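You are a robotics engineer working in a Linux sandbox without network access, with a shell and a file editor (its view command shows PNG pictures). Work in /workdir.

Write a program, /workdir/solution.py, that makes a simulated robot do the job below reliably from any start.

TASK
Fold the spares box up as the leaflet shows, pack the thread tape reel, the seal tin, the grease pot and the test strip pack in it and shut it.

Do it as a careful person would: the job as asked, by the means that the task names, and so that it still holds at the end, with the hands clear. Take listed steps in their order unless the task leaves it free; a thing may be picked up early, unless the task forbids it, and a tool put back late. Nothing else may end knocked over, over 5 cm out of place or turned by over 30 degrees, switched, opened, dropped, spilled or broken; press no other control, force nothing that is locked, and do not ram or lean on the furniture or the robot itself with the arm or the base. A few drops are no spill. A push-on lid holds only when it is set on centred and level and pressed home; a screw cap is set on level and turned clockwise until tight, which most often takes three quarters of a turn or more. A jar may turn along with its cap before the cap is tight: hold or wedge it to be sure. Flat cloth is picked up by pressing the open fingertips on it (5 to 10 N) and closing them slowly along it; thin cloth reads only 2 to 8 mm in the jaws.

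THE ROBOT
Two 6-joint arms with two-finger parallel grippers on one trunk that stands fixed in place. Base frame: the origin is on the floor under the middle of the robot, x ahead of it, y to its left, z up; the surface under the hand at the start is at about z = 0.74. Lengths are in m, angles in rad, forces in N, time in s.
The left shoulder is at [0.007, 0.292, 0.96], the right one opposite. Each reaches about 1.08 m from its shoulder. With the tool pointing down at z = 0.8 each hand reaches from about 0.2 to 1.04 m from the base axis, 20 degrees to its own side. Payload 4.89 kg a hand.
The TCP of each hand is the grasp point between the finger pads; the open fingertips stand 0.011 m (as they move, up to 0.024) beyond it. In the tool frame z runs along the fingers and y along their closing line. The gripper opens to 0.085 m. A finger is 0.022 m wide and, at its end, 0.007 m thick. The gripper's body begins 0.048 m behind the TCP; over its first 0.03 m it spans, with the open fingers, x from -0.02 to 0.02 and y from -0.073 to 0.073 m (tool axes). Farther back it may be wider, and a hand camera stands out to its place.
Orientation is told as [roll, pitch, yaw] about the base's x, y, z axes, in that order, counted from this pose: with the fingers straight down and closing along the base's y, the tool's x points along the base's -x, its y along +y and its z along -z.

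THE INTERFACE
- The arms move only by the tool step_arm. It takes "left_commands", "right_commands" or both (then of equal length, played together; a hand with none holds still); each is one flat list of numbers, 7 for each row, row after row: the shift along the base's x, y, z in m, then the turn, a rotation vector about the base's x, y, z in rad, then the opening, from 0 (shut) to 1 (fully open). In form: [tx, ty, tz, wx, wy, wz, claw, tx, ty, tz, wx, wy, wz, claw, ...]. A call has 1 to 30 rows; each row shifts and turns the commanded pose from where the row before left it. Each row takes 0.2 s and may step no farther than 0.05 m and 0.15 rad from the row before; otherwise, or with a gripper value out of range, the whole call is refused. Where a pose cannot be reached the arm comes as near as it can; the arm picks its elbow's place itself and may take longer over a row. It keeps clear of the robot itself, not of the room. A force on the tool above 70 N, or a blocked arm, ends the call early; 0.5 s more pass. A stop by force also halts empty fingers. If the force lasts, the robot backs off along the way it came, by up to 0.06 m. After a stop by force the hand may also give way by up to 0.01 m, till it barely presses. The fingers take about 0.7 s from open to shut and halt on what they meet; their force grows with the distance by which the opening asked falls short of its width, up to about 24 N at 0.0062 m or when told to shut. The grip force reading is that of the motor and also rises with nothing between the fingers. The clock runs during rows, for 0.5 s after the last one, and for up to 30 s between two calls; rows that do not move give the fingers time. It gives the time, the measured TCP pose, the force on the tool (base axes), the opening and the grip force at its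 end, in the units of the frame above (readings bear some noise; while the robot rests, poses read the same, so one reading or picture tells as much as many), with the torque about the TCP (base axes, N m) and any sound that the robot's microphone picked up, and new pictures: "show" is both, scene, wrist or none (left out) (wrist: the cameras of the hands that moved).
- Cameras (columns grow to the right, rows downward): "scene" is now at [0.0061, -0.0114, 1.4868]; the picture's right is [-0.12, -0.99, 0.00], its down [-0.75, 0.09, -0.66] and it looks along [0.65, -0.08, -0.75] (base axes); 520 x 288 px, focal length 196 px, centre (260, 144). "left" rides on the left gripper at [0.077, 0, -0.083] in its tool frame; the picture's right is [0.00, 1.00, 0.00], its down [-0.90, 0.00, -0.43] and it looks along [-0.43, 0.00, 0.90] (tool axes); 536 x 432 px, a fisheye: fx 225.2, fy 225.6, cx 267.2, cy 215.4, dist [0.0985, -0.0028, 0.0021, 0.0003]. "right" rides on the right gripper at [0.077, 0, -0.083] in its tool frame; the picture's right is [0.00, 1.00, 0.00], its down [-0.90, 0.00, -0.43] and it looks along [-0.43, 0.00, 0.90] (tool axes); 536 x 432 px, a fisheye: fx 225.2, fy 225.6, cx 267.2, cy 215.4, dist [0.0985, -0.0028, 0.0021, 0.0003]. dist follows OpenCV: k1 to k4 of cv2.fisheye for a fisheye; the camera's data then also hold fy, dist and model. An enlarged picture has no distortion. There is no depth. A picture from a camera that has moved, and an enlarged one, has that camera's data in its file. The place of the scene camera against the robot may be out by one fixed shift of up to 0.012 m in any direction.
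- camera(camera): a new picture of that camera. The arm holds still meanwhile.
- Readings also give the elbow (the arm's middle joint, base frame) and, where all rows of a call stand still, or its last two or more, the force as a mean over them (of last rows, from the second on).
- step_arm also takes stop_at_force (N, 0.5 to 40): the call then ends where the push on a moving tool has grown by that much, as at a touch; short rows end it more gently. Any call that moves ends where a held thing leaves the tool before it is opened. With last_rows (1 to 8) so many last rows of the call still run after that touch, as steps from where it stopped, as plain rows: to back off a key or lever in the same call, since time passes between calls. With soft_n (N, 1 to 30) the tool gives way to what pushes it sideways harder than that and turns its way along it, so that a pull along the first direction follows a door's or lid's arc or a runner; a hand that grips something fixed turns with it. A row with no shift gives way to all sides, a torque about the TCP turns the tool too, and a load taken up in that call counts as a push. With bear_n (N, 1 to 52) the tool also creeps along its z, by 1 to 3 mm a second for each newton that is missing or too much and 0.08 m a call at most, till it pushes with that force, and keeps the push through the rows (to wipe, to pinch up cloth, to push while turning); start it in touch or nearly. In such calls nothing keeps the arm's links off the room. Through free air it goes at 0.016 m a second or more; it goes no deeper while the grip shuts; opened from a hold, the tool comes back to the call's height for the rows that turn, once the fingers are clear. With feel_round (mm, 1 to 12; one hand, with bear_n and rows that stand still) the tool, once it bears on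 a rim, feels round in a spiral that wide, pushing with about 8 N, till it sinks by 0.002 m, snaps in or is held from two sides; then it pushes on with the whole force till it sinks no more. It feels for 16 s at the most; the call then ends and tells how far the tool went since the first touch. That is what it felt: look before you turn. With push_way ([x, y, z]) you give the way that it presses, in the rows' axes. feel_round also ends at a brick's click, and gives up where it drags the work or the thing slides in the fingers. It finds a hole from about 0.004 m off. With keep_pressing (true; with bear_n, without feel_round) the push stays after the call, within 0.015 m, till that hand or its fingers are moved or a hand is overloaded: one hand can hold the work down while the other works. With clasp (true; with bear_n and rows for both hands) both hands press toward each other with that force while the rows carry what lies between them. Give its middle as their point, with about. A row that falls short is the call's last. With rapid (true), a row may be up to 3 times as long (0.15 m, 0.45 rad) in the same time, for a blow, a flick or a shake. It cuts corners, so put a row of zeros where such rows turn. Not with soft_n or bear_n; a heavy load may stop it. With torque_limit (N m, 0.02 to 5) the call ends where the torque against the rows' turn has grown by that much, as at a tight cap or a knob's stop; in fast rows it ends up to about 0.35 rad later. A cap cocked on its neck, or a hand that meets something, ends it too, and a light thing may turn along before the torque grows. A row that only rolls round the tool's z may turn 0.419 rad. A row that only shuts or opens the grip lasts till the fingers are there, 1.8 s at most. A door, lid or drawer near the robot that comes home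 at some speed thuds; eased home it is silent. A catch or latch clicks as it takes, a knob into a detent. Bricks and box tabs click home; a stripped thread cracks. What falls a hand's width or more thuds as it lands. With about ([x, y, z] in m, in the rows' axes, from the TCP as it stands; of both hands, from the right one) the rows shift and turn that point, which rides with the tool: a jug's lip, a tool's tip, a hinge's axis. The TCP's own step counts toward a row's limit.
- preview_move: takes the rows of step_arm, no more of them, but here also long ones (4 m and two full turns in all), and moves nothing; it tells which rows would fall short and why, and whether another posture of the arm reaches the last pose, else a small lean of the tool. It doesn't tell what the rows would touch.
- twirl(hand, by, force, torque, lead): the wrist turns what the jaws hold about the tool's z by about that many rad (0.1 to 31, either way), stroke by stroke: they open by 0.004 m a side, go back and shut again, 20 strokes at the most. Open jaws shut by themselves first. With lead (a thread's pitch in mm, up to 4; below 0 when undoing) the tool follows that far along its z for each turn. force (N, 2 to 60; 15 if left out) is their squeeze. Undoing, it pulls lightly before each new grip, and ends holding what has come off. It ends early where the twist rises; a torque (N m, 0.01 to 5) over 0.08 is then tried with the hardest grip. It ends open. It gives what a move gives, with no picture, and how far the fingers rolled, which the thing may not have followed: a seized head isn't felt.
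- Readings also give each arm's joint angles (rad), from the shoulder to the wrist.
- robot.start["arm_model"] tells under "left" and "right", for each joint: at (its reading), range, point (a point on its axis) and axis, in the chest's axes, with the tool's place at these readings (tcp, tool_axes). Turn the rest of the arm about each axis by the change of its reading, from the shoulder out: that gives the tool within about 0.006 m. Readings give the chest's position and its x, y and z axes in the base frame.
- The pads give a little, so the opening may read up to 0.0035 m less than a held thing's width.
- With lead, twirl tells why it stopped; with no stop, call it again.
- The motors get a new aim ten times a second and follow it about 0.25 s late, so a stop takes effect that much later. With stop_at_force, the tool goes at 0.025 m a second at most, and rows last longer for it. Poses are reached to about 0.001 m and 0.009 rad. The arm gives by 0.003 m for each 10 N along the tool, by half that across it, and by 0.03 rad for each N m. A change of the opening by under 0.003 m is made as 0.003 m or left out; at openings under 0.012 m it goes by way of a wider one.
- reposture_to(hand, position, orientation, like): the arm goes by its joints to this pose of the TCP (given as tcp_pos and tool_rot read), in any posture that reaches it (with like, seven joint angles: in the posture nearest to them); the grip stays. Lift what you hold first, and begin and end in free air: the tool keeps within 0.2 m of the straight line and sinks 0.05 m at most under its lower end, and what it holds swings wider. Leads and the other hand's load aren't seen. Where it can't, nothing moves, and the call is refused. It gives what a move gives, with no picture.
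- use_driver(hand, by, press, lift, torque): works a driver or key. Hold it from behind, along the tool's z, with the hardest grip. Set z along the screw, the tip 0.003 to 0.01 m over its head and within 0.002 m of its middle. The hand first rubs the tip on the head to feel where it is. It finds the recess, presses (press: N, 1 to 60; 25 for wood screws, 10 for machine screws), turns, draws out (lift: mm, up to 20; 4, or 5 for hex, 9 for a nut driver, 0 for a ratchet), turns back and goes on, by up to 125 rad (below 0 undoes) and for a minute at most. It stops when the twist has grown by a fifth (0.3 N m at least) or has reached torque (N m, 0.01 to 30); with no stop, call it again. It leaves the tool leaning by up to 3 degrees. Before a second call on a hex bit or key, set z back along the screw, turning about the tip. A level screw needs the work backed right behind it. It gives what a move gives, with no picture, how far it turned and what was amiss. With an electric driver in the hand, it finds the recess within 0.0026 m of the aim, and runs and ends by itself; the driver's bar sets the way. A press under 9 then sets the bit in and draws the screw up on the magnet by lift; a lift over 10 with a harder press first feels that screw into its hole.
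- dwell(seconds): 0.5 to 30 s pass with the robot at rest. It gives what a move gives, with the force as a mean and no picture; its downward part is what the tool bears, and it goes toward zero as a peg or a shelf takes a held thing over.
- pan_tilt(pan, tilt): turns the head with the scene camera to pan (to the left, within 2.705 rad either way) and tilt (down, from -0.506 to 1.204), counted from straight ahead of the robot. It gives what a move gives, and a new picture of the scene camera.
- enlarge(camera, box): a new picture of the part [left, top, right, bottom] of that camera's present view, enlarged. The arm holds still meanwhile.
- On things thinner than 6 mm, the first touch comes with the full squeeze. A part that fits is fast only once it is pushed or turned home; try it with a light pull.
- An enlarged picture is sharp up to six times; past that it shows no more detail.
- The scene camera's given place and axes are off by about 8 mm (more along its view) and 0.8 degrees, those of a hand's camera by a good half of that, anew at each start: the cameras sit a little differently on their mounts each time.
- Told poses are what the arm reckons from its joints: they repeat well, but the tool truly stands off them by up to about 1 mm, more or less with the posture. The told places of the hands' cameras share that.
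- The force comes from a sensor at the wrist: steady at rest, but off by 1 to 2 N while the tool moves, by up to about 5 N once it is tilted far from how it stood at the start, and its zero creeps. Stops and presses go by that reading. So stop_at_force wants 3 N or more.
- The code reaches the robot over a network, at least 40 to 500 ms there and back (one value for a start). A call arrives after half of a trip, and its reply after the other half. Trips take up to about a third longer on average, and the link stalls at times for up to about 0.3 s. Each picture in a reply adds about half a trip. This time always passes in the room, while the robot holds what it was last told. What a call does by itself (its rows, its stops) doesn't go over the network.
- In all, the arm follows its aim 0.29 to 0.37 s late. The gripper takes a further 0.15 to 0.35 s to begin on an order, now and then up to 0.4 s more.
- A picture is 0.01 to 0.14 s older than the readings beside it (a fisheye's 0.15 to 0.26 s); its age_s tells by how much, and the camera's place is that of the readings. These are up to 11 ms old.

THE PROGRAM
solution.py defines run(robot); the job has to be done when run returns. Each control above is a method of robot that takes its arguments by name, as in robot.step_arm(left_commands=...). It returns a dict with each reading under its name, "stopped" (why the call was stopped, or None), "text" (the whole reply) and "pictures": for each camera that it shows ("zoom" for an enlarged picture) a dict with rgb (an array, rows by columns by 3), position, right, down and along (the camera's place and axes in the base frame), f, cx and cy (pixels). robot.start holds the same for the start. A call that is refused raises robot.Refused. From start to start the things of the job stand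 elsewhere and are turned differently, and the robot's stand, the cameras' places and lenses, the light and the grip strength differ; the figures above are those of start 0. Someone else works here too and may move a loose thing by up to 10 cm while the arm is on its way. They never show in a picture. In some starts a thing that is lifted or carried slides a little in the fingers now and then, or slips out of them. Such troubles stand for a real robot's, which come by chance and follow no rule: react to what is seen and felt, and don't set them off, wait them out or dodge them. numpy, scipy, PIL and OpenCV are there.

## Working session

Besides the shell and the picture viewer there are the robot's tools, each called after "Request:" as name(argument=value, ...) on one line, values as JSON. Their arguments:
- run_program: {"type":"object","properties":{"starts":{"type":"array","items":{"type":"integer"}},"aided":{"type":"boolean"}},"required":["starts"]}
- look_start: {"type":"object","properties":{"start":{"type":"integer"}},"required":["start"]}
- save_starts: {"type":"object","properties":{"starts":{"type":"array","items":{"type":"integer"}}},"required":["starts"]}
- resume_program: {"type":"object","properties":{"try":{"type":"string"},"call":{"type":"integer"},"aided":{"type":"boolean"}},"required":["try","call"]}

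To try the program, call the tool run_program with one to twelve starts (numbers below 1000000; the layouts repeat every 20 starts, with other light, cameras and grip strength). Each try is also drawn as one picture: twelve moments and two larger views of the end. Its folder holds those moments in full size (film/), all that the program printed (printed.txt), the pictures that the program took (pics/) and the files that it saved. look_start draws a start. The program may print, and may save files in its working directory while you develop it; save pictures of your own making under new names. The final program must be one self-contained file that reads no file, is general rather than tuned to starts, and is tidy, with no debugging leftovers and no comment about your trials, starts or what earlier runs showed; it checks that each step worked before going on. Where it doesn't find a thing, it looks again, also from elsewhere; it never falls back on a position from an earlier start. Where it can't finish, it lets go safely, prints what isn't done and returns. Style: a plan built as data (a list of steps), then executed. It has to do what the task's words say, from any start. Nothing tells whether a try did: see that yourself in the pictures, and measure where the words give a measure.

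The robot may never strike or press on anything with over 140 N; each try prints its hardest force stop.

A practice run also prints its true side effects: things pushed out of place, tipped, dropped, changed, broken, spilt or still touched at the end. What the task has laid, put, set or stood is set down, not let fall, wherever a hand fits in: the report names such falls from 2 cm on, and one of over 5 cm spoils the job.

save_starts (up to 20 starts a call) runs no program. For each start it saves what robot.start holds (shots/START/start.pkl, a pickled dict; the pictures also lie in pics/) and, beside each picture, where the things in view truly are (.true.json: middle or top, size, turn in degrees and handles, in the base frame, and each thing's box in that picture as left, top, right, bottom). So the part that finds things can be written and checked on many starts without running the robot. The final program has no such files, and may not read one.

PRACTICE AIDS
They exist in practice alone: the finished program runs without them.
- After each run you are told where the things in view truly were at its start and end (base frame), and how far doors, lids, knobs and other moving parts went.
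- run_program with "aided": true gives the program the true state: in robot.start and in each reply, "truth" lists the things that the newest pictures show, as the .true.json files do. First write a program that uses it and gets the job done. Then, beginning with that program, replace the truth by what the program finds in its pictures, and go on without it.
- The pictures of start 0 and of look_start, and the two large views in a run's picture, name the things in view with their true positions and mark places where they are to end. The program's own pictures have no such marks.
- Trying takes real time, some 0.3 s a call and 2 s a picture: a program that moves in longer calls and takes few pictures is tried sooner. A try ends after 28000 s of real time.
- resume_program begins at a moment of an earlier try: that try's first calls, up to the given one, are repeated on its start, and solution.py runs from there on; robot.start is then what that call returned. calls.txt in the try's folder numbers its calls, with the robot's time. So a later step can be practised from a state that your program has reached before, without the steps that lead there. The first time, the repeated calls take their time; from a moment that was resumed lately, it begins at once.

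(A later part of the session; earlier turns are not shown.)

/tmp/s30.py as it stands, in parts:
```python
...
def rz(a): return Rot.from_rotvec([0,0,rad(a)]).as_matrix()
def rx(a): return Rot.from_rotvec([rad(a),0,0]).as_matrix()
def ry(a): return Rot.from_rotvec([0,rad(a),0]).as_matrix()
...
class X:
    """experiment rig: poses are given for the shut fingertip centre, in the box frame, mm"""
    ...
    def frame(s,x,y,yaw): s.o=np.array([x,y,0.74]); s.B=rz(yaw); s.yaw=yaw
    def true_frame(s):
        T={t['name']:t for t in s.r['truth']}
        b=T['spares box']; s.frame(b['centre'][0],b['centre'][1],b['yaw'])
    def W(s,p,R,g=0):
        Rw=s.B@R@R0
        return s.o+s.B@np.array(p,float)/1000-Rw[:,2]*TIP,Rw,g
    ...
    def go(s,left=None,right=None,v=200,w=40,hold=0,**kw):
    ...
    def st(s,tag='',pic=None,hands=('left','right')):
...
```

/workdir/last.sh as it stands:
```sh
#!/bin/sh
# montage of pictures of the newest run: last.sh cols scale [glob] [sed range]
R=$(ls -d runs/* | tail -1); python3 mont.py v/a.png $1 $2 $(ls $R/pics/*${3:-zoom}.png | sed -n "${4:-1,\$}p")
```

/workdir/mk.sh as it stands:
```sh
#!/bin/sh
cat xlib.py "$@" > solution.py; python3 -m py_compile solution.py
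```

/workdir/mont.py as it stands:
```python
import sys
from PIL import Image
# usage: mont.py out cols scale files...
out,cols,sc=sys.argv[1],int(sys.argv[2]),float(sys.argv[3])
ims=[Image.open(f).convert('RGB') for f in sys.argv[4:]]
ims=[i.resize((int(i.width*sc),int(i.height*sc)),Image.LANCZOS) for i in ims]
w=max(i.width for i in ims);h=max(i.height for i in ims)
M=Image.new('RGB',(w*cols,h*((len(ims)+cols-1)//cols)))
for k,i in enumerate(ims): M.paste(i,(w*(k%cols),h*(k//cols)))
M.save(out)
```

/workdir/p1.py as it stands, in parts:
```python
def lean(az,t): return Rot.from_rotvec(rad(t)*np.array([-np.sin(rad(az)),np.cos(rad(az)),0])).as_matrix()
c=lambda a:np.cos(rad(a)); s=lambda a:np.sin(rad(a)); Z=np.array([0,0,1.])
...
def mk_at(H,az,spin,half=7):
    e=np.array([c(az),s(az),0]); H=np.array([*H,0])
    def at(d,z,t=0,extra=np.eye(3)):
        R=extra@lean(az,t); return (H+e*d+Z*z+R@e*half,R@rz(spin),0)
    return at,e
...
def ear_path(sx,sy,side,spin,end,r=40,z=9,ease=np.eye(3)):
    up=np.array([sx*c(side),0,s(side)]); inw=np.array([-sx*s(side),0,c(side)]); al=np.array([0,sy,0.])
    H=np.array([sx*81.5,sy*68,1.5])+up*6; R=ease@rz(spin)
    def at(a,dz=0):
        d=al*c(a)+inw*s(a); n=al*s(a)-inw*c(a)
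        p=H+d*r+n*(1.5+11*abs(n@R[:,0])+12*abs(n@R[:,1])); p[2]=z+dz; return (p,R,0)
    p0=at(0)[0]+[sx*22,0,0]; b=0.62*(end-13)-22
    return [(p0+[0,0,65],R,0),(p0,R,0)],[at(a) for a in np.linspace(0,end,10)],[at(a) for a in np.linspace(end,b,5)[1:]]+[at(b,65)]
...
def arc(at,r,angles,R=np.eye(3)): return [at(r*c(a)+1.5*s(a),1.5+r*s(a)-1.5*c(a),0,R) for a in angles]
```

View /workdir/v/a.png

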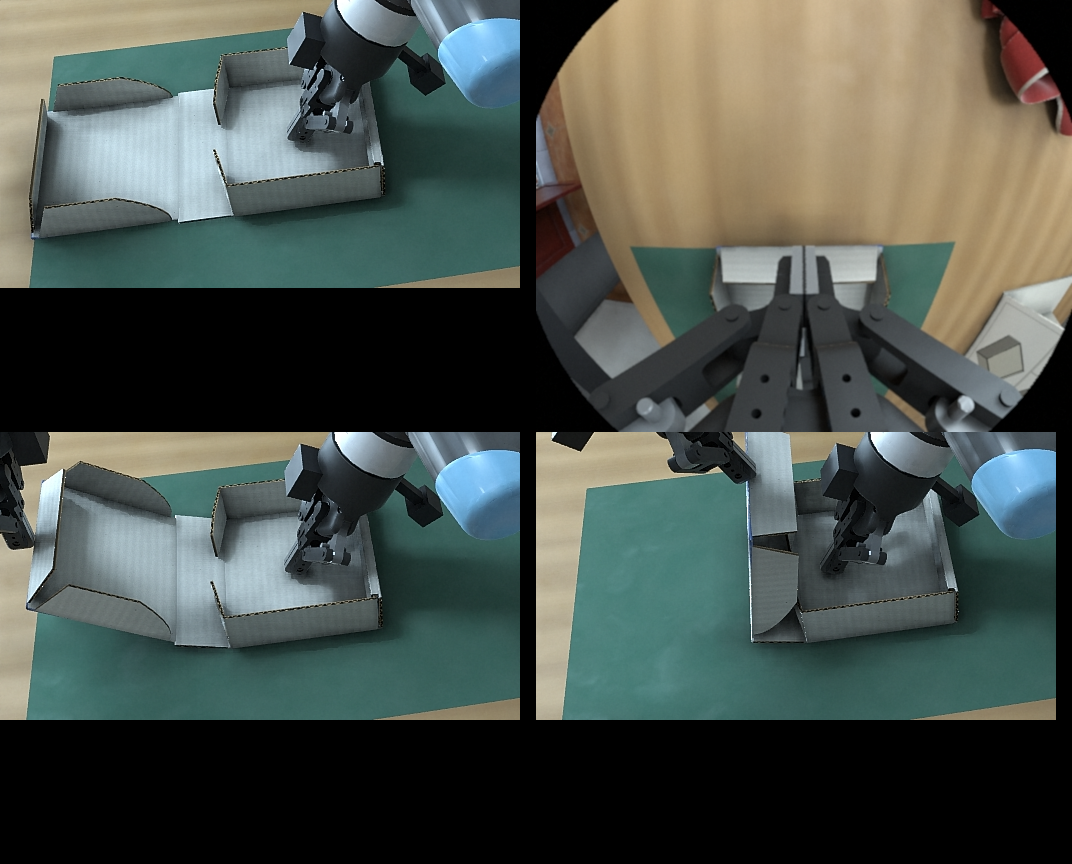

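```bash
cd /workdir
cat > e5.py <<'E'
def run(robot):
    x=X(robot); x.frame(0.629,0.0,0); h='left'; H=(h,); go=lambda p,**k:x.go(left=p,**k)
    RH=lean(-90,28)@rz(90); x.p['right'],x.R['right'],_=x.W((-4,3,-6),RH)
    def wing(a,g,up=0):
        R=rx(a)@lean(90,25)@ry(3)@rz(-90)
        return (np.array([0,71.5,1.5])+rx(a)@[-76,115,15]+R@Z*up,R,g)
    go([wing(0,.35,60)]); go([wing(0,.35)],v=100); go([wing(0,0)],hold=3); x.st(f"grip {x.r['left_opening']*1000:.1f}",'z',H)
    go([wing(a,0) for a in range(5,51,5)],w=30,hold=5); x.st('50','z',H)
    go([wing(a,0) for a in range(45,19,-5)],w=30); go([wing(20,.35)],hold=2); go([wing(20,.35,70)]); x.st('let go',None,H)
    at,e=mk_at((0,71.5),90,-90,11)
    go([at(200,150,25),at(200,35,25),at(165,38,25)]); x.st('under',None,H)
    go([at(160*c(a),160*s(a)-20*c(a),25) for a in (25,35,45,60,75,90,97)],v=120,hold=10); x.st('up','z',H)
    go([at(160*c(a),160*s(a)-20*c(a),25) for a in (75,60,45)]+[at(170,90,40)],v=150); x.st('rel','z',H)
    RS=lean(-90,25)@rz(90)
    x.go(right=[((0,0,30),RH,0),((0,-20,90),RH,0),((0,-110,90),RS,.8),((0,-100,30),RS,.8),((0,-86,30),RS,.8)]); x.st('stop','z')
    go([at(r*c(a),r*s(a),40) for r,a in ((160,40),(155,50),(140,65),(120,78),(100,86),(93,92))],v=80); x.st('bw','z')
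    def lid(a,rho=45):
        return at(rho*c(90+a)+1.5*s(90+a),48.5+rho*s(90+a)-1.5*c(90+a),40-a*.35)
    for A in ((10,20,30),(40,50,60),(70,),(78,),(85,),(92,),(96,)):
        if go([lid(a) for a in A],v=40,hold=1): break
        x.st(f'lid{A[-1]}','z' if A[-1] in (60,78,96) else None)
    go([lid(96)],hold=15); go([at(-45,110,8)],v=60); x.st('off','z')
E
./mk.sh p1.py e5.py
```

```text
(no output)
```

Request:
resume_program(try="033_start9", call=114, aided=true)

```text
start 9: the program ran to its end; ended at 349 s after 32 calls; force stops 0; side effects: sb box front is still touched; sb box lid is still touched; picture: runs/034_start9/film.png
truly, at the start (base frame, m): spares box middle [0.627, 0.001, 0.741], turned 0.0 degrees; thread tape reel middle [0.667, -0.489, 0.752], turned 63.0 degrees; spares box inside top [0.627, 0.002, 0.743], turned 0.0 degrees; seal tin middle [0.709, -0.404, 0.753], turned 63.0 degrees; grease pot middle [0.577, -0.445, 0.753], turned 63.0 degrees; test strip pack middle [0.615, -0.357, 0.752], turned 63.0 degrees; spares box left side middle [0.522, 0.001, 0.741], turned to -0.0 degrees (shut 90.0, open 0.0); spares box left front ear middle [0.522, -0.096, 0.741], turned to -0.0 degrees (shut 90.0, open 0.0); spares box left back ear middle [0.523, 0.096, 0.741], turned to 0.0 degrees (shut 90.0, open 0.0); spares box front wall middle [0.627, -0.095, 0.741], turned to -0.0 degrees (shut 90.0, open 0.0); spares box wall top middle [0.627, -0.121, 0.741], turned to -0.0 degrees (shut 90.0, open 0.0); spares box inner wall middle [0.626, -0.148, 0.741], turned to 0.0 degrees (shut 90.0, open 0.0); spares box back wall middle [0.628, 0.096, 0.741], turned to -0.0 degrees (shut 90.0, open 0.0); spares box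 left lid wing middle [0.533, 0.189, 0.741], turned to 0.0 degrees (shut 90.0, open 0.0); spares box right side middle [0.732, 0.0, 0.741], turned to -0.0 degrees (shut 90.0, open 0.0); spares box right front ear middle [0.732, -0.097, 0.741], turned to -0.0 degrees (shut 90.0, open 0.0)
truly, at the end (base frame, m): spares box middle [0.629, -0.006, 0.741], turned -1.0 degrees; thread tape reel middle [0.667, -0.489, 0.752], turned 63.0 degrees; spares box inside top [0.629, -0.004, 0.743], turned -1.0 degrees; seal tin middle [0.709, -0.404, 0.753], turned 63.0 degrees; grease pot middle [0.577, -0.445, 0.753], turned 63.0 degrees; test strip pack middle [0.615, -0.357, 0.752], turned 63.0 degrees; spares box wall top middle [0.628, -0.074, 0.789], turned to 74.1 degrees (shut 90.0, open 0.0); spares box front wall middle [0.627, -0.077, 0.765], turned to 89.7 degrees (shut 90.0, open 0.0); spares box inner wall middle [0.628, -0.07, 0.767], turned to 104.7 degrees (shut 90.0, open 0.0); spares box lid flap middle [0.629, 0.006, 0.842], turned to 102.1 degrees (shut 90.0, open 0.0); spares box lid middle [0.63, 0.063, 0.809], turned to 109.0 degrees (shut 90.0, open 0.0); spares box right lid wing middle [0.703, 0.047, 0.799], turned to 100.4 degrees (shut 90.0, open 0.0); spares box left lid wing middle [0.556, 0.049, 0.799], turned to 100.9 degrees (shut 90.0, open 0.0); spares box right side middle [0.711, -0.007, 0.765], turned to 88.3 degrees (shut 90.0, open 0.0); spares box left side middle [0.546, -0.004, 0.765], turned to 88.3 degrees (shut 90.0, open 0.0); spares box right back ear middle [0.703, 0.036, 0.765], turned to 162.6 degrees (shut 90.0, open 0.0)
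truly, parts that move: spares box left side turns from 90 (shut) to 0 (open) degrees: -0 at the start, -0 to 88.9 on the way, 88.3 at the end; spares box left front ear turns from 90 (shut) to 0 (open) degrees: -0 at the start, -0 to -0 on the way, -0 at the end; spares box left back ear turns from 90 (shut) to 0 (open) degrees: 0 at the start, 0 to 172 on the way, 172 at the end; spares box front wall turns from 90 (shut) to 0 (open) degrees: -0 at the start, -0 to 90.5 on the way, 89.7 at the end; spares box wall top turns from 90 (shut) to 0 (open) degrees: -0 at the start, -0 to 83.9 on the way, 74.1 at the end; spares box inner wall turns from 90 (shut) to 0 (open) degrees: 0 at the start, 0 to 104.7 on the way, 104.7 at the end; spares box back wall turns from 90 (shut) to 0 (open) degrees: -0 at the start, -0.1 to 48.1 on the way, 36.6 at the end; spares box left lid wing turns from 90 (shut) to 0 (open) degrees: 0 at the start, 0 to 160.8 on the way, 100.9 at the end
grip 3.2 t297 L[-75.9,186.3,16.7] F[-0.2,0.6,1.5] LS=89 RS=89 LBE=78 RBE=79 FW=89 WT=84 IW=95 LW=92 FL=102 box[0,0,1] 0 tilt0
50 t302 L[-74.8,131.8,100.6] F[2.5,-3.9,-9.2] LS=88 RS=88 LBE=85 FW=90 WT=74 IW=105 BW=48 LID=5 LW=93 FL=102 box[0,0,1] -1 tilt0
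let go t309 L[-72.3,181.3,124.2] F[-0.7,0.2,0.5] LS=88 RS=88 LBE=78 RBE=79 FW=90 WT=74 IW=105 BW=19 LW=92 FL=102 box[0,0,1] -1 tilt0
under t312 L[0.6,246.3,33.5] F[0.2,0.7,2.6] LS=88 RS=88 LBE=78 RBE=79 FW=90 WT=74 IW=105 BW=19 LID=2 FL=102 box[0,0,1] -1 tilt0
up t317 L[0.2,62.0,156.6] F[-0.8,0.7,1.4] LS=88 RS=88 LBE=78 RBE=79 FW=90 WT=74 IW=105 BW=17 LID=30 FL=102 box[0,0,1] -1 tilt0
rel t321 L[1.1,250.0,82.5] F[0.0,0.0,2.1] LS=88 RS=88 LBE=78 RBE=79 FW=90 WT=74 IW=105 BW=14 LID=22 FL=83 box[0,0,1] -1 tilt0
stop t324 L[1.4,250.2,82.5] F[-0.1,0.1,2.4] R[0.5,-85.5,29.9] F[-0.1,-0.3,1.6] LS=88 RS=88 RBE=79 FW=90 WT=74 IW=105 LID=22 LW=92 RW=92 FL=83 box[-1,-1,1] -1 tilt0
bw t329 L[2.7,80.2,92.0] F[-0.6,11.1,16.4] R[0.6,-87.7,30.1] F[-0.2,-5.7,0.2] LBE=122 RBE=123 FW=90 WT=74 IW=105 BW=31 LID=83 LW=93 RW=93 FL=103 box[0,-9,1] -1 tilt0
lid30 t332 L[1.2,60.3,82.6] F[-0.5,2.9,3.0] R[0.8,-86.0,30.1] F[0.1,-2.9,1.1] LBE=148 RBE=150 FW=90 WT=74 IW=105 BW=38 LID=94 LW=110 RW=108 FL=102 box[-1,-7,1] -1 tilt0
lid60 t334 L[1.0,43.8,68.8] F[-0.2,1.9,3.2] R[0.7,-85.5,30.2] F[-0.2,-0.4,1.5] LBE=162 RBE=163 FW=90 WT=74 IW=105 BW=41 LID=109 LW=110 RW=108 FL=102 box[-1,-6,1] -1 tilt0
lid70 t336 L[1.2,40.5,62.3] F[0.8,1.9,3.0] R[0.7,-85.6,30.2] F[0.0,-1.2,1.5] LBE=168 RBE=169 FW=90 WT=74 IW=105 BW=40 LID=116 LW=106 RW=104 FL=102 box[-1,-6,1] -1 tilt0
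lid78 t337 L[1.2,38.8,57.4] F[0.0,1.3,3.2] R[0.7,-85.5,30.2] F[0.0,-0.9,1.0] LBE=172 RBE=172 FW=90 WT=74 IW=105 BW=38 LID=121 LW=101 RW=101 FL=102 box[-1,-6,1] -1 tilt0
lid85 t339 L[1.0,37.8,54.1] F[-0.1,2.7,7.8] R[0.7,-85.6,30.2] F[0.2,-1.3,1.0] LBE=172 RBE=172 FW=90 WT=74 IW=105 BW=38 LID=124 LW=104 RW=104 FL=102 box[-1,-6,1] -1 tilt0
lid92 t340 L[1.1,37.3,51.9] F[-1.6,2.8,13.1] R[0.6,-85.6,30.2] F[0.2,-1.7,1.0] LBE=172 RBE=172 FW=90 WT=74 IW=105 BW=38 LID=126 LW=110 RW=110 FL=102 box[-1,-6,1] -1 tilt0
lid96 t342 L[1.1,37.3,51.0] F[-3.1,3.9,18.3] R[0.5,-85.6,30.3] F[0.6,-1.7,0.5] LBE=172 RBE=172 FW=90 WT=74 IW=105 BW=37 LID=127 LW=114 RW=114 FL=102 box[-1,-6,1] -1 tilt0
off t349 L[1.8,37.3,108.2] F[0.5,1.1,0.5] R[0.7,-85.4,30.1] F[0.2,-0.7,1.5] LS=88 RS=88 RBE=163 FW=90 WT=74 IW=105 LID=109 LW=101 RW=100 FL=102 box[0,-6,1] -1 tilt0
```

```bash
cd /workdir && ./last.sh 3 0.85
```

```text
(no output)
```

View /workdir/v/a.png

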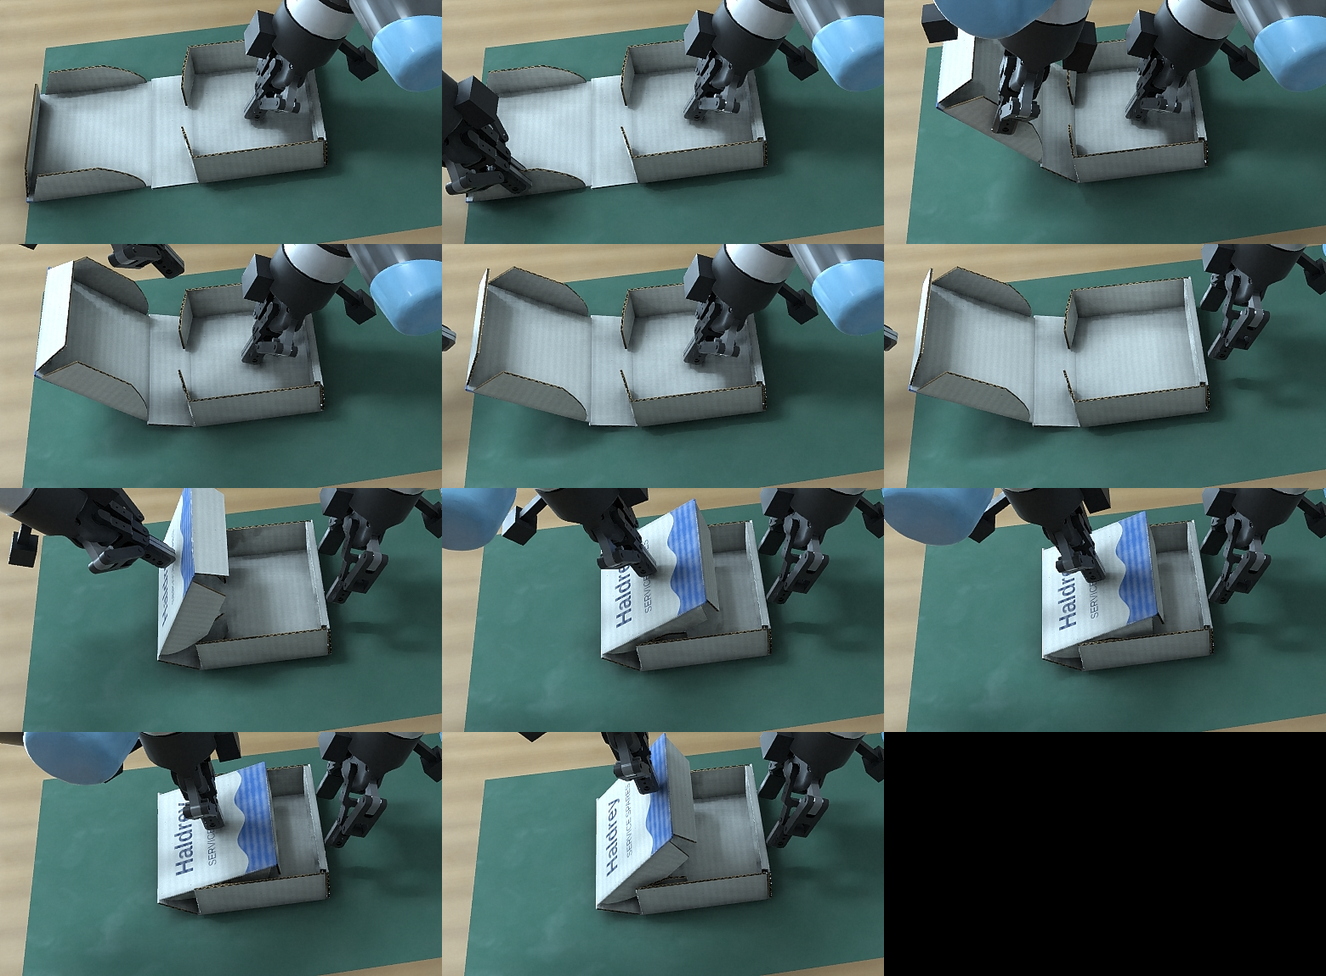

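```bash
cd /workdir && ls runs/034_start9/pics runs/034_start9/film && python3 mont.py v/a.png 2 1.5 $(ls runs/034_start9/pics/*zoom.png | sed -n '2,3p')
```

```text
runs/034_start9/film:
00_195s.png
01_206s.png
02_219s.png
03_232s.png
04_246s.png
05_259s.png
06_280s.png
07_297s.png
08_297s.png
09_317s.png
10_336s.png
11_349s.png

runs/034_start9/pics:
150_zoom.json
150_zoom.png
155_scene.json
155_scene.png
156_zoom.json
156_zoom.png
158_zoom.json
158_zoom.png
165_zoom.json
165_zoom.png
167_zoom.json
167_zoom.png
169_zoom.json
169_zoom.png
171_zoom.json
171_zoom.png
174_zoom.json
174_zoom.png
178_zoom.json
178_zoom.png
182_zoom.json
182_zoom.png
185_zoom.json
185_zoom.png
```

View /workdir/v/a.png

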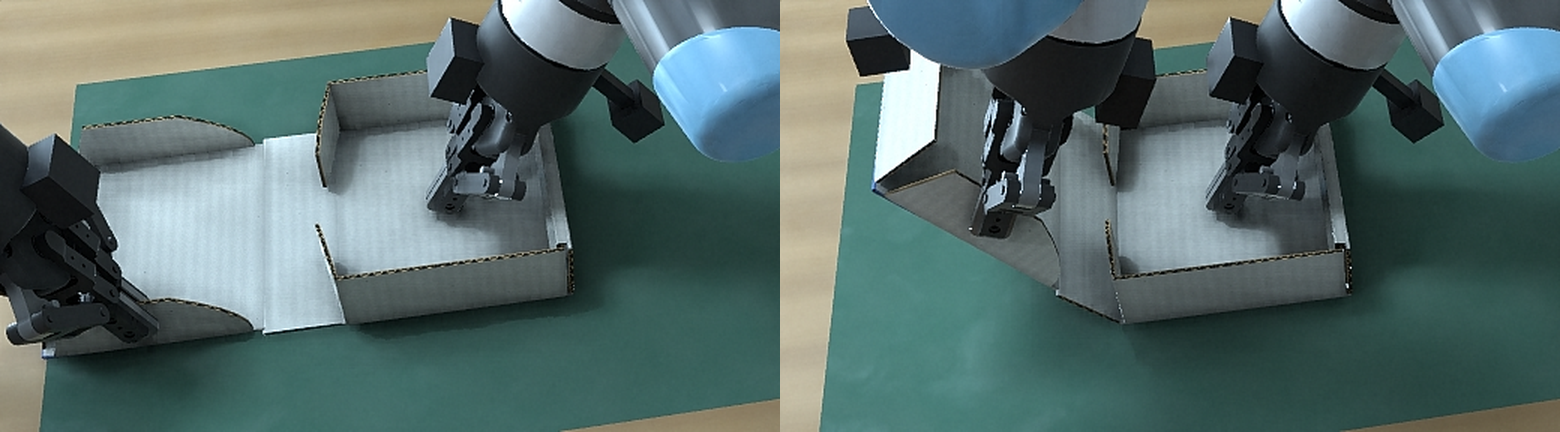

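```bash
cd /workdir
cat > e5.py <<'E'
def run(robot):
    x=X(robot); x.frame(0.629,0.0,0); h='left'; H=(h,); go=lambda p,**k:x.go(left=p,**k)
    RH=lean(-90,28)@rz(90); x.p['right'],x.R['right'],_=x.W((-4,3,-6),RH)
    for sx,end in ((1,158),(-1,164)):
        a,b,d=ear_path(sx,1,89,-90,end,r=36,z=16,ease=lean(90,8))
        x.go(left=[(b[2][0]+Z*60,*b[2][1:]),b[2]]); x.go(left=b[3:],v=70,hold=18); x.st('ear','z',H); x.go(left=d,v=100); x.st('rel',None,())
    def wing(a,g,up=0):
        R=rx(a)@lean(90,25)@ry(3)@rz(-90)
        return (np.array([0,71.5,1.5])+rx(a)@[-76,115,15]+R@Z*up,R,g)
    go([wing(0,.35,60)]); go([wing(0,.35)],v=100); go([wing(0,0)],hold=3)
    go([wing(a,0) for a in range(5,56,5)],w=30,hold=5); x.st('55','z',H)
    go([wing(a,0) for a in range(50,24,-5)],w=30); go([wing(25,.35)],hold=2); go([wing(25,.35,70)]); x.st('let go',None,H)
    at,e=mk_at((0,71.5),90,-90,11)
    go([at(200,150,30),at(200,35,30),at(155,38,35)]); x.st('under',None,H)
    go([at(r*c(a),r*s(a),35) for r,a in ((150,25),(148,40),(145,55),(130,68),(110,80),(90,86),(75,90))],v=120,hold=15); x.st('up','z',H)
    go([at(r*c(a),r*s(a),35) for r,a in ((110,75),(145,55),(160,35))],v=150); x.st('rel','z',H)
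    RS=lean(-90,25)@rz(90)
    x.go(right=[((0,0,30),RH,0),((0,-20,90),RH,0),((0,-110,90),RS,.8),((0,-100,35),RS,.8),((0,-84,35),RS,.8)]); x.st('stop','z')
    at,e=mk_at((0,69.5),90,-90,11)
    go([at(r*c(a),r*s(a),35) for r,a in ((148,40),(145,55),(130,68),(110,80),(90,86),(75,91))],v=80); x.st('bw','z')
    def lid(a):
        rho=26+a*.35
        return at(rho*c(90+a)+1.5*s(90+a),48.5+rho*s(90+a)-1.5*c(90+a),35-a*.3)
    for A in ((10,20,30),(40,50,60),(70,),(78,),(85,),(92,),(96,)):
        if go([lid(a) for a in A],v=40,hold=1): break
        x.st(f'lid{A[-1]}','z' if A[-1] in (60,78,96) else None)
    go([lid(96)],hold=15); go([at(-55,110,8)],v=60); x.st('off','z')
E
./mk.sh p1.py e5.py
```

```text
(no output)
```

Request:
resume_program(try="033_start9", call=114, aided=true)

```text
start 9: the program ran to its end; ended at 372 s after 39 calls; force stops 0; side effects: sb box front is still touched; sb box lid is still touched; picture: runs/035_start9/film.png
truly, at the start (base frame, m): spares box middle [0.627, 0.001, 0.741], turned 0.0 degrees; thread tape reel middle [0.667, -0.489, 0.752], turned 63.0 degrees; spares box inside top [0.627, 0.002, 0.743], turned 0.0 degrees; seal tin middle [0.709, -0.404, 0.753], turned 63.0 degrees; grease pot middle [0.577, -0.445, 0.753], turned 63.0 degrees; test strip pack middle [0.615, -0.357, 0.752], turned 63.0 degrees; spares box left side middle [0.522, 0.001, 0.741], turned to -0.0 degrees (shut 90.0, open 0.0); spares box left front ear middle [0.522, -0.096, 0.741], turned to -0.0 degrees (shut 90.0, open 0.0); spares box left back ear middle [0.523, 0.096, 0.741], turned to 0.0 degrees (shut 90.0, open 0.0); spares box front wall middle [0.627, -0.095, 0.741], turned to -0.0 degrees (shut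 90.0, open 0.0); spares box wall top middle [0.627, -0.121, 0.741], turned to -0.0 degrees (shut 90.0, open 0.0); spares box inner wall middle [0.626, -0.148, 0.741], turned to 0.0 degrees (shut 90.0, open 0.0); spares box back wall middle [0.628, 0.096, 0.741], turned to -0.0 degrees (shut 90.0, open 0.0); spares box left lid wing middle [0.533, 0.189, 0.741], turned to 0.0 degrees (shut 90.0, open 0.0); spares box right side middle [0.732, 0.0, 0.741], turned to -0.0 degrees (shut 90.0, open 0.0); spares box right front ear middle [0.732, -0.097, 0.741], turned to -0.0 degrees (shut 90.0, open 0.0)
truly, at the end (base frame, m): spares box middle [0.628, -0.003, 0.742], turned -1.0 degrees; thread tape reel middle [0.667, -0.489, 0.752], turned 63.0 degrees; spares box inside top [0.628, -0.001, 0.743], turned -1.0 degrees; seal tin middle [0.709, -0.404, 0.753], turned 63.0 degrees; grease pot middle [0.577, -0.445, 0.753], turned 63.0 degrees; test strip pack middle [0.615, -0.357, 0.752], turned 63.0 degrees; spares box wall top middle [0.627, -0.072, 0.789], turned to 83.6 degrees (shut 90.0, open 0.0); spares box front wall middle [0.627, -0.075, 0.765], turned to 89.4 degrees (shut 90.0, open 0.0); spares box lid middle [0.629, 0.03, 0.833], turned to 59.6 degrees (shut 90.0, open 0.0); spares box inner wall middle [0.627, -0.068, 0.766], turned to 95.5 degrees (shut 90.0, open 0.0); spares box lid flap middle [0.628, -0.028, 0.862], turned to 101.9 degrees (shut 90.0, open 0.0); spares box right lid wing middle [0.705, 0.014, 0.822], turned to 92.5 degrees (shut 90.0, open 0.0); spares box left lid wing middle [0.553, 0.018, 0.822], turned to 92.7 degrees (shut 90.0, open 0.0); spares box back wall middle [0.63, 0.074, 0.765], turned to 77.3 degrees (shut 90.0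, open 0.0); spares box right side middle [0.71, -0.005, 0.765], turned to 90.0 degrees (shut 90.0, open 0.0); spares box right back ear middle [0.685, 0.065, 0.765], turned to 88.8 degrees (shut 90.0, open 0.0)
truly, parts that move: spares box left side turns from 90 (shut) to 0 (open) degrees: -0 at the start, -0 to 90 on the way, 90 at the end; spares box left front ear turns from 90 (shut) to 0 (open) degrees: -0 at the start, -0 to -0 on the way, -0 at the end; spares box left back ear turns from 90 (shut) to 0 (open) degrees: 0 at the start, 0 to 160.6 on the way, 88.8 at the end; spares box front wall turns from 90 (shut) to 0 (open) degrees: -0 at the start, -0 to 90.5 on the way, 89.4 at the end; spares box wall top turns from 90 (shut) to 0 (open) degrees: -0 at the start, -0 to 83.8 on the way, 83.6 at the end; spares box inner wall turns from 90 (shut) to 0 (open) degrees: 0 at the start, 0 to 95.5 on the way, 95.5 at the end; spares box back wall turns from 90 (shut) to 0 (open) degrees: -0 at the start, -0 to 90.9 on the way, 77.3 at the end; spares box left lid wing turns from 90 (shut) to 0 (open) degrees: 0 at the start, 0 to 93.7 on the way, 92.7 at the end
9 LBE=93 RBE=91 FW=89 WT=84 IW=95 LW=94 RW=92 FL=102 box[0,0,1] 0 tilt0
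55 t325 L[-75.2,126.0,103.9] F[0.8,2.9,-1.5] LS=89 RS=89 LBE=93 RBE=91 FW=89 WT=84 IW=95 BW=54 LID=2 LW=93 RW=92 FL=102 box[0,0,1] -1 tilt0
let go t331 L[-71.9,169.6,134.0] F[-0.2,0.3,0.6] LS=89 RS=89 LBE=93 RBE=91 FW=89 WT=84 IW=95 BW=21 LW=93 RW=92 FL=102 box[0,0,1] -1 tilt0
under t334 L[0.2,235.9,31.6] F[-0.9,0.6,2.0] LS=89 RS=89 LBE=93 RBE=91 FW=89 WT=84 IW=95 BW=21 LW=93 RW=92 FL=102 box[0,0,1] -1 tilt0
up t341 L[0.5,81.0,69.1] F[-1.0,1.8,1.9] LS=89 RS=89 LBE=93 RBE=91 FW=89 WT=84 IW=95 BW=88 LID=6 LW=93 RW=92 FL=102 box[0,-1,1] -1 tilt0
rel t343 L[0.6,211.7,86.1] F[-0.8,0.1,2.5] LS=89 RS=89 LBE=93 RBE=91 FW=89 WT=84 IW=95 BW=41 LID=0 LW=93 RW=92 FL=102 box[0,-1,1] -1 tilt0
stop t347 L[1.0,211.5,85.6] F[-1.0,0.5,2.0] R[1.1,-83.6,35.6] F[0.2,-0.2,1.4] LS=89 RS=89 LBE=93 RBE=91 FW=89 WT=84 IW=95 BW=41 LW=93 RW=92 FL=102 box[-1,-2,1] -1 tilt0
bw t351 L[1.2,77.3,68.4] F[-0.8,1.9,2.7] R[0.9,-84.0,35.6] F[0.0,-1.4,1.2] LS=89 RS=89 LBE=93 RBE=91 FW=89 WT=84 IW=95 BW=89 LID=4 LW=93 RW=92 FL=102 box[0,-4,1] -1 tilt0
lid30 t354 L[1.8,64.2,77.2] F[-1.1,5.8,2.8] R[1.0,-85.4,35.2] F[1.4,-5.9,1.3] LS=89 RS=89 LBE=95 RBE=95 FW=90 WT=84 IW=95 BW=91 LID=20 LW=93 RW=92 FL=102 box[0,-3,6] -1 tilt4
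lid60 t356 L[1.8,40.6,71.2] F[0.0,3.7,3.0] R[0.5,-84.2,35.3] F[0.2,-3.5,0.9] LS=89 RS=89 LBE=98 RBE=98 FW=90 WT=84 IW=95 BW=91 LID=55 LW=93 RW=92 FL=102 box[0,-5,1] -1 tilt0
lid70 t358 L[1.2,33.1,64.8] F[0.2,2.3,2.9] R[0.4,-83.7,35.4] F[0.1,-2.6,0.7] LS=89 RS=89 LBE=98 RBE=98 FW=90 WT=84 IW=95 BW=91 LID=67 LW=93 RW=92 FL=102 box[-1,-4,1] -1 tilt0
lid78 t360 L[1.1,28.2,59.3] F[-0.1,2.1,2.8] R[0.6,-83.5,35.3] F[0.3,-2.2,0.3] LS=89 RS=89 LBE=98 RBE=98 FW=90 WT=84 IW=95 BW=91 LID=76 LW=93 RW=92 FL=102 box[0,-4,1] -1 tilt0
lid85 t361 L[0.8,24.8,54.3] F[0.0,3.1,3.5] R[0.5,-83.5,35.3] F[-0.1,-2.3,0.8] LS=89 RS=89 LBE=98 RBE=98 FW=89 WT=84 IW=96 BW=91 LID=84 LW=93 RW=92 FL=102 box[0,-3,1] -1 tilt0
lid92 t363 L[1.4,23.4,50.4] F[-1.9,6.1,10.8] R[0.5,-83.6,35.4] F[0.4,-2.0,0.7] LS=89 RS=89 LBE=98 RBE=98 FW=89 WT=84 IW=96 BW=91 LID=90 LW=93 RW=92 FL=102 box[0,-3,1] -1 tilt0
lid96 t364 L[2.0,22.1,48.5] F[-1.4,7.2,13.8] R[0.5,-83.6,35.4] F[0.3,-2.6,0.5] LS=90 RS=90 LBE=98 RBE=98 FW=90 WT=84 IW=96 BW=91 LID=92 LW=93 RW=92 FL=102 box[0,-4,1] -1 tilt0
off t371 L[0.6,24.8,108.3] F[0.3,0.2,0.2] R[0.6,-83.4,35.2] F[0.1,-0.4,1.1] LS=90 RS=90 LBE=89 RBE=89 FW=89 WT=84 IW=96 BW=77 LID=60 LW=93 RW=92 FL=102 box[-1,-3,2] -1 tilt0
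```

```bash
cd /workdir && head -5 runs/035_start9/printed.txt | cut -c1-200; ./last.sh 3 0.85 zoom '5,$'
```

```text
ear t299 L[53.2,41.2,16.2] F[-0.8,0.6,0.9] LS=89 RS=89 LBE=78 RBE=155 FW=89 WT=84 IW=95 LW=94 RW=92 FL=102 box[0,0,1] 0 tilt0
rel t303 LS=89 RS=89 LBE=77 RBE=91 FW=89 WT=84 IW=95 LW=94 RW=92 FL=102 box[0,0,1] 0 tilt0
ear t312 L[-55.7,37.6,15.7] F[0.3,0.4,0.6] LS=89 RS=89 LBE=161 RBE=91 FW=89 WT=84 IW=95 LW=94 RW=92 FL=102 box[0,0,1] 0 tilt0
rel t315 LS=89 RS=89 LBE=93 RBE=91 FW=89 WT=84 IW=95 LW=94 RW=92 FL=102 box[0,0,1] 0 tilt0
55 t325 L[-75.2,126.0,103.9] F[0.8,2.9,-1.5] LS=89 RS=89 LBE=93 RBE=91 FW=89 WT=84 IW=95 BW=54 LID=2 LW=93 RW=92 FL=102 box[0,0,1] -1 tilt0
```

View /workdir/v/a.png

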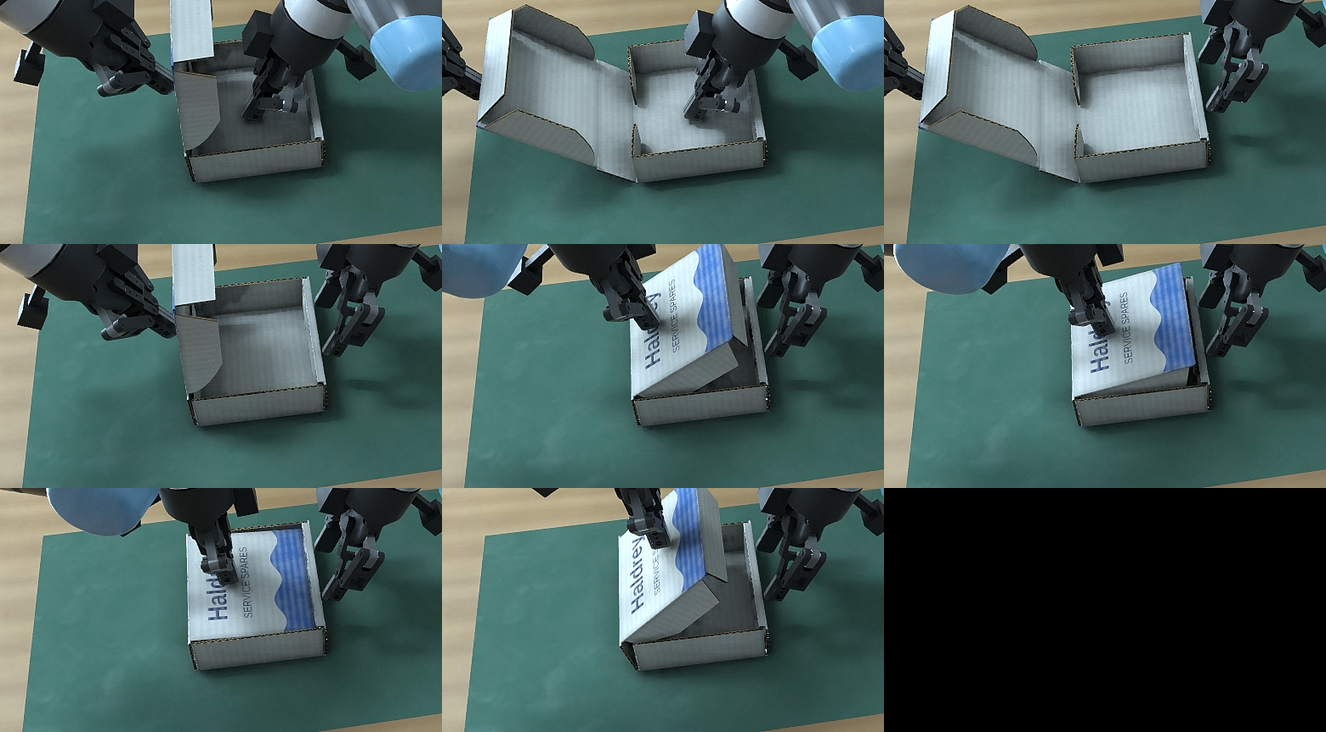

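```bash
cd /workdir
cat > e6.py <<'E'
def run(robot):
    x=X(robot); x.frame(0.630,0.001,-0.8); h='left'; H=(h,); go=lambda p,**k:x.go(left=p,**k)
    RH=lean(-90,28)@rz(90); x.p['right'],x.R['right'],_=x.W((-4,154,-10),RH)
    at,e=mk_at((0,252),90,-90,11)
    go(arc(at,27,np.linspace(90,152,7)),v=60,hold=24)
    x.st('over',None,(h,)); go(arc(at,27,np.linspace(152,50,7))+[at(30,70)],v=100)
    x.go(right=[((0,157,90),RH,0),((0,5,90),RH,0),((0,5,20),RH,0)]); x.go(right=[((-4,3,-6),RH,0)],v=30); x.st('hold','z'); x.true_frame()
    go([at(-100,80)])
    for sx,end in ((1,160),(-1,160)):
        a,b,d=ear_path(sx,1,89,-90,end,r=36,z=16,ease=lean(90,8))
        x.go(left=[(b[2][0]+Z*60,*b[2][1:]),b[2]]); x.go(left=b[3:],v=70,hold=18); x.go(left=d,v=100)
    def wing(a,g,up=0):
        R=rx(a)@lean(90,25)@ry(3)@rz(-90)
        return (np.array([0,71.5,1.5])+rx(a)@[-76,115,15]+R@Z*up,R,g)
    go([wing(0,.35,60)]); go([wing(0,.35)],v=100); go([wing(0,0)],hold=3)
    go([wing(a,0) for a in range(5,56,5)],w=30,hold=5)
    go([wing(a,0) for a in range(50,24,-5)],w=30); go([wing(25,.35)],hold=2); go([wing(25,.35,70)])
    at,e=mk_at((0,71.5),90,-90,11)
    go([at(200,150,30),at(200,35,30),at(155,38,35)])
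    go([at(r*c(a),r*s(a),35) for r,a in ((150,25),(148,40),(145,55),(130,68),(110,80),(90,86),(75,90))],v=120,hold=15)
    go([at(r*c(a),r*s(a),35) for r,a in ((110,75),(145,55),(160,35))],v=150)
    RS=lean(-90,15)@rz(90)
    x.go(right=[((0,0,30),RH,0),((0,-20,90),RH,0),((0,-72,90),RS,0)]); x.st('free','z'); x.true_frame()
    close(x)
def close(x):
    go=lambda p,**k:x.go(left=p,**k); RS=lean(-90,15)@rz(90)
    x.go(right=[((0,-72,60),RS,0)]);x.go(right=[((-2,-72,44),RS,0)],v=30,hold=1); x.st('stop','z')
    at,e=mk_at((0,71.5),90,-90,11)
    go([at(r*c(a),r*s(a),35) for r,a in ((148,40),(145,55),(130,68),(110,80),(90,86),(80,91))],v=80); x.st('bw')
    def lid(a):
        rho=32+a*.3
        return at(rho*c(90+a)+1.5*s(90+a),48.5+rho*s(90+a)-1.5*c(90+a),35-a*.15)
    for A in ((10,20,30,40,50,60),(66,),(72,),(78,),(84,)):
        if go([lid(a) for a in A],v=40,hold=1): return
        x.st(f'lid{A[-1]}','z' if A[-1] in (66,84) else None)
    x.go(right=[((0,-72,54),RS,0),((0,-90,54),RS,0),((0,-85,35),RS,0)],v=60); x.st('out')
    for A in ((88,),(94,)):
        if go([lid(a) for a in A],v=40,hold=1): return
        x.st(f'lid{A[-1]}')
    go([lid(94)],hold=15); x.st('held','z'); go([at(-55,110,20)],v=30); x.st('off','z')
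E
./mk.sh p1.py e6.py
```

```text
(no output)
```

Request:
resume_program(try="033_start9", call=106, aided=true)

```text
start 9: the program ran to its end; ended at 374 s after 44 calls; force stops 0; side effects: sb box front is still touched; sb box lid is still touched; picture: runs/036_start9/film.png
truly, at the start (base frame, m): spares box middle [0.627, 0.001, 0.741], turned 0.0 degrees; thread tape reel middle [0.667, -0.489, 0.752], turned 63.0 degrees; spares box inside top [0.627, 0.002, 0.743], turned 0.0 degrees; seal tin middle [0.709, -0.404, 0.753], turned 63.0 degrees; grease pot middle [0.577, -0.445, 0.753], turned 63.0 degrees; test strip pack middle [0.615, -0.357, 0.752], turned 63.0 degrees; spares box left side middle [0.522, 0.001, 0.741], turned to -0.0 degrees (shut 90.0, open 0.0); spares box left front ear middle [0.522, -0.096, 0.741], turned to -0.0 degrees (shut 90.0, open 0.0); spares box left back ear middle [0.523, 0.096, 0.741], turned to 0.0 degrees (shut 90.0, open 0.0); spares box front wall middle [0.627, -0.095, 0.741], turned to -0.0 degrees (shut 90.0, open 0.0); spares box wall top middle [0.627, -0.121, 0.741], turned to -0.0 degrees (shut 90.0, open 0.0); spares box inner wall middle [0.626, -0.148, 0.741], turned to 0.0 degrees (shut 90.0, open 0.0); spares box back wall middle [0.628, 0.096, 0.741], turned to -0.0 degrees (shut 90.0, open 0.0); spares box left lid wing middle [0.533, 0.189, 0.741], turned to 0.0 degrees (shut 90.0, open 0.0); spares box right side middle [0.732, 0.0, 0.741], turned to -0.0 degrees (shut 90.0, open 0.0); spares box right front ear middle [0.732, -0.097, 0.741], turned to -0.0 degrees (shut 90.0, open 0.0)
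truly, at the end (base frame, m): spares box middle [0.629, -0.003, 0.742], turned -1.0 degrees; thread tape reel middle [0.667, -0.489, 0.752], turned 63.0 degrees; spares box inside top [0.629, -0.002, 0.743], turned -1.0 degrees; seal tin middle [0.709, -0.404, 0.753], turned 63.0 degrees; grease pot middle [0.577, -0.445, 0.753], turned 63.0 degrees; test strip pack middle [0.615, -0.357, 0.752], turned 63.0 degrees; spares box wall top middle [0.628, -0.072, 0.789], turned to 83.7 degrees (shut 90.0, open 0.0); spares box lid middle [0.629, 0.029, 0.833], turned to 59.7 degrees (shut 90.0, open 0.0); spares box front wall middle [0.628, -0.075, 0.765], turned to 89.4 degrees (shut 90.0, open 0.0); spares box inner wall middle [0.628, -0.068, 0.766], turned to 95.4 degrees (shut 90.0, open 0.0); spares box lid flap middle [0.628, -0.033, 0.864], turned to 87.6 degrees (shut 90.0, open 0.0); spares box right lid wing middle [0.705, 0.014, 0.821], turned to 92.4 degrees (shut 90.0, open 0.0); spares box left lid wing middle [0.553, 0.016, 0.821], turned to 92.7 degrees (shut 90.0, open 0.0); spares box back wall middle [0.63, 0.073, 0.765], turned to 77.7 degrees (shut 90.0, open 0.0); spares box right back ear middle [0.685, 0.065, 0.765], turned to 88.8 degrees (shut 90.0, open 0.0); spares box left back ear middle [0.575, 0.066, 0.765], turned to 88.7 degrees (shut 90.0, open 0.0)
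truly, parts that move: spares box left side turns from 90 (shut) to 0 (open) degrees: -0 at the start, -0 to 88.9 on the way, 88.9 at the end; spares box left front ear turns from 90 (shut) to 0 (open) degrees: -0 at the start, -0 to -0 on the way, -0 at the end; spares box left back ear turns from 90 (shut) to 0 (open) degrees: 0 at the start, 0 to 157 on the way, 88.7 at the end; spares box front wall turns from 90 (shut) to 0 (open) degrees: -0 at the start, -0 to 89.8 on the way, 89.4 at the end; spares box wall top turns from 90 (shut) to 0 (open) degrees: -0 at the start, -0 to 83.9 on the way, 83.7 at the end; spares box inner wall turns from 90 (shut) to 0 (open) degrees: 0 at the start, 0 to 95.4 on the way, 95.4 at the end; spares box back wall turns from 90 (shut) to 0 (open) degrees: -0 at the start, -0.1 to 90.7 on the way, 77.7 at the end; spares box left lid wing turns from 90 (shut) to 0 (open) degrees: 0 at the start, 0 to 160.8 on the way, 92.7 at the end
over t281 L[0.9,238.4,16.5] F[1.1,1.9,4.2] LS=89 RS=89 LBE=78 RBE=79 IW=95 LW=94 RW=92 FL=149 box[-1,-1,2] 1 tilt0
hold t289 L[0.3,292.1,69.8] F[0.1,0.8,0.4] R[-2.4,3.7,7.8] F[-1.9,-0.0,30.9] LS=89 RS=89 LBE=78 RBE=79 FW=89 WT=84 IW=95 FL=87 box[-1,-1,1] 1 tilt0
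free t343 L[0.6,210.1,84.6] F[-1.1,-0.1,2.4] R[-0.5,-72.5,90.6] F[-0.2,0.2,1.1] LS=89 RS=89 FW=89 WT=84 IW=95 BW=41 LW=93 RW=92 FL=87 box[-1,-2,1] -1 tilt0
stop t346 L[-2.2,212.1,84.8] F[-1.5,-0.2,2.0] R[-2.0,-72.7,49.1] F[-0.3,-0.8,10.9] LS=89 RS=89 FW=89 WT=84 IW=95 BW=41 LW=93 RW=92 FL=87 box[0,0,1] 0 tilt0
bw t351 L[0.3,77.9,73.5] F[-0.6,2.6,3.1] R[-2.0,-72.7,49.2] F[-0.3,-0.6,11.9] LBE=91 RBE=92 FW=89 WT=84 IW=95 BW=91 LID=6 LW=93 RW=92 FL=87 box[0,0,2] 0 tilt0
lid60 t354 L[0.1,37.4,69.9] F[0.2,2.6,3.2] R[-2.0,-72.7,49.2] F[0.4,-1.4,11.0] LBE=92 RBE=92 FW=89 WT=84 IW=95 BW=91 LID=60 LW=93 RW=92 FL=87 box[0,0,1] 0 tilt0
lid66 t355 L[0.6,34.2,67.2] F[-0.8,5.5,6.6] R[-2.0,-72.7,49.1] F[0.6,-1.4,11.2] LBE=92 RBE=93 FW=89 WT=84 IW=95 BW=91 LID=64 LW=93 RW=92 FL=89 box[0,0,1] 0 tilt0
lid72 t357 L[1.0,29.8,62.8] F[1.0,2.0,4.7] R[-2.0,-72.8,49.2] F[0.2,-1.4,11.1] LBE=93 RBE=93 FW=89 WT=84 IW=95 BW=91 LID=74 LW=93 RW=92 FL=99 box[0,0,1] 0 tilt0
lid78 t359 L[0.6,27.0,58.7] F[-0.2,3.4,6.9] R[-2.0,-72.8,49.2] F[0.5,-1.5,11.5] LBE=93 RBE=93 FW=89 WT=84 IW=95 BW=91 LID=82 LW=93 RW=92 FL=97 box[0,0,1] 0 tilt0
lid84 t360 L[0.4,25.4,56.3] F[-2.1,6.8,11.9] R[-2.0,-72.8,49.2] F[0.8,-1.8,11.0] LBE=93 RBE=93 FW=89 WT=84 IW=95 BW=91 LID=85 LW=93 RW=92 FL=99 box[0,0,1] 0 tilt0
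out t363 L[0.7,23.8,53.1] F[-0.0,2.7,6.3] R[-1.3,-85.0,35.3] F[0.0,-0.7,0.8] LBE=93 RBE=93 FW=89 WT=84 IW=95 BW=91 LID=90 LW=93 RW=92 FL=90 box[0,-1,1] 0 tilt0
lid88 t364 L[0.7,23.3,51.6] F[-2.7,5.3,12.6] R[-1.3,-85.2,35.5] F[0.4,-1.4,1.0] LBE=93 RBE=93 FW=89 WT=84 IW=95 BW=91 LID=92 LW=93 RW=92 FL=88 box[1,-1,1] 0 tilt0
lid94 t366 L[1.2,22.8,51.4] F[-4.3,11.7,23.7] R[-1.3,-85.4,35.6] F[1.0,-2.4,0.9] LBE=93 RBE=93 FW=90 WT=84 IW=95 BW=91 LID=92 LW=93 RW=92 FL=88 box[1,-2,1] 0 tilt0
held t370 L[1.5,22.4,51.4] F[-3.3,9.9,23.1] R[-1.2,-85.5,35.6] F[1.5,-3.1,0.9] LBE=93 RBE=93 FW=90 WT=84 IW=95 BW=91 LID=92 LW=93 RW=92 FL=88 box[1,-2,1] 0 tilt0
off t374 L[0.3,24.3,106.3] F[-0.3,0.3,1.1] R[-1.2,-84.9,35.4] F[0.1,-0.9,1.4] LBE=89 RBE=89 FW=89 WT=84 IW=95 BW=78 LID=60 LW=93 RW=92 FL=88 box[1,-1,2] 0 tilt0
```

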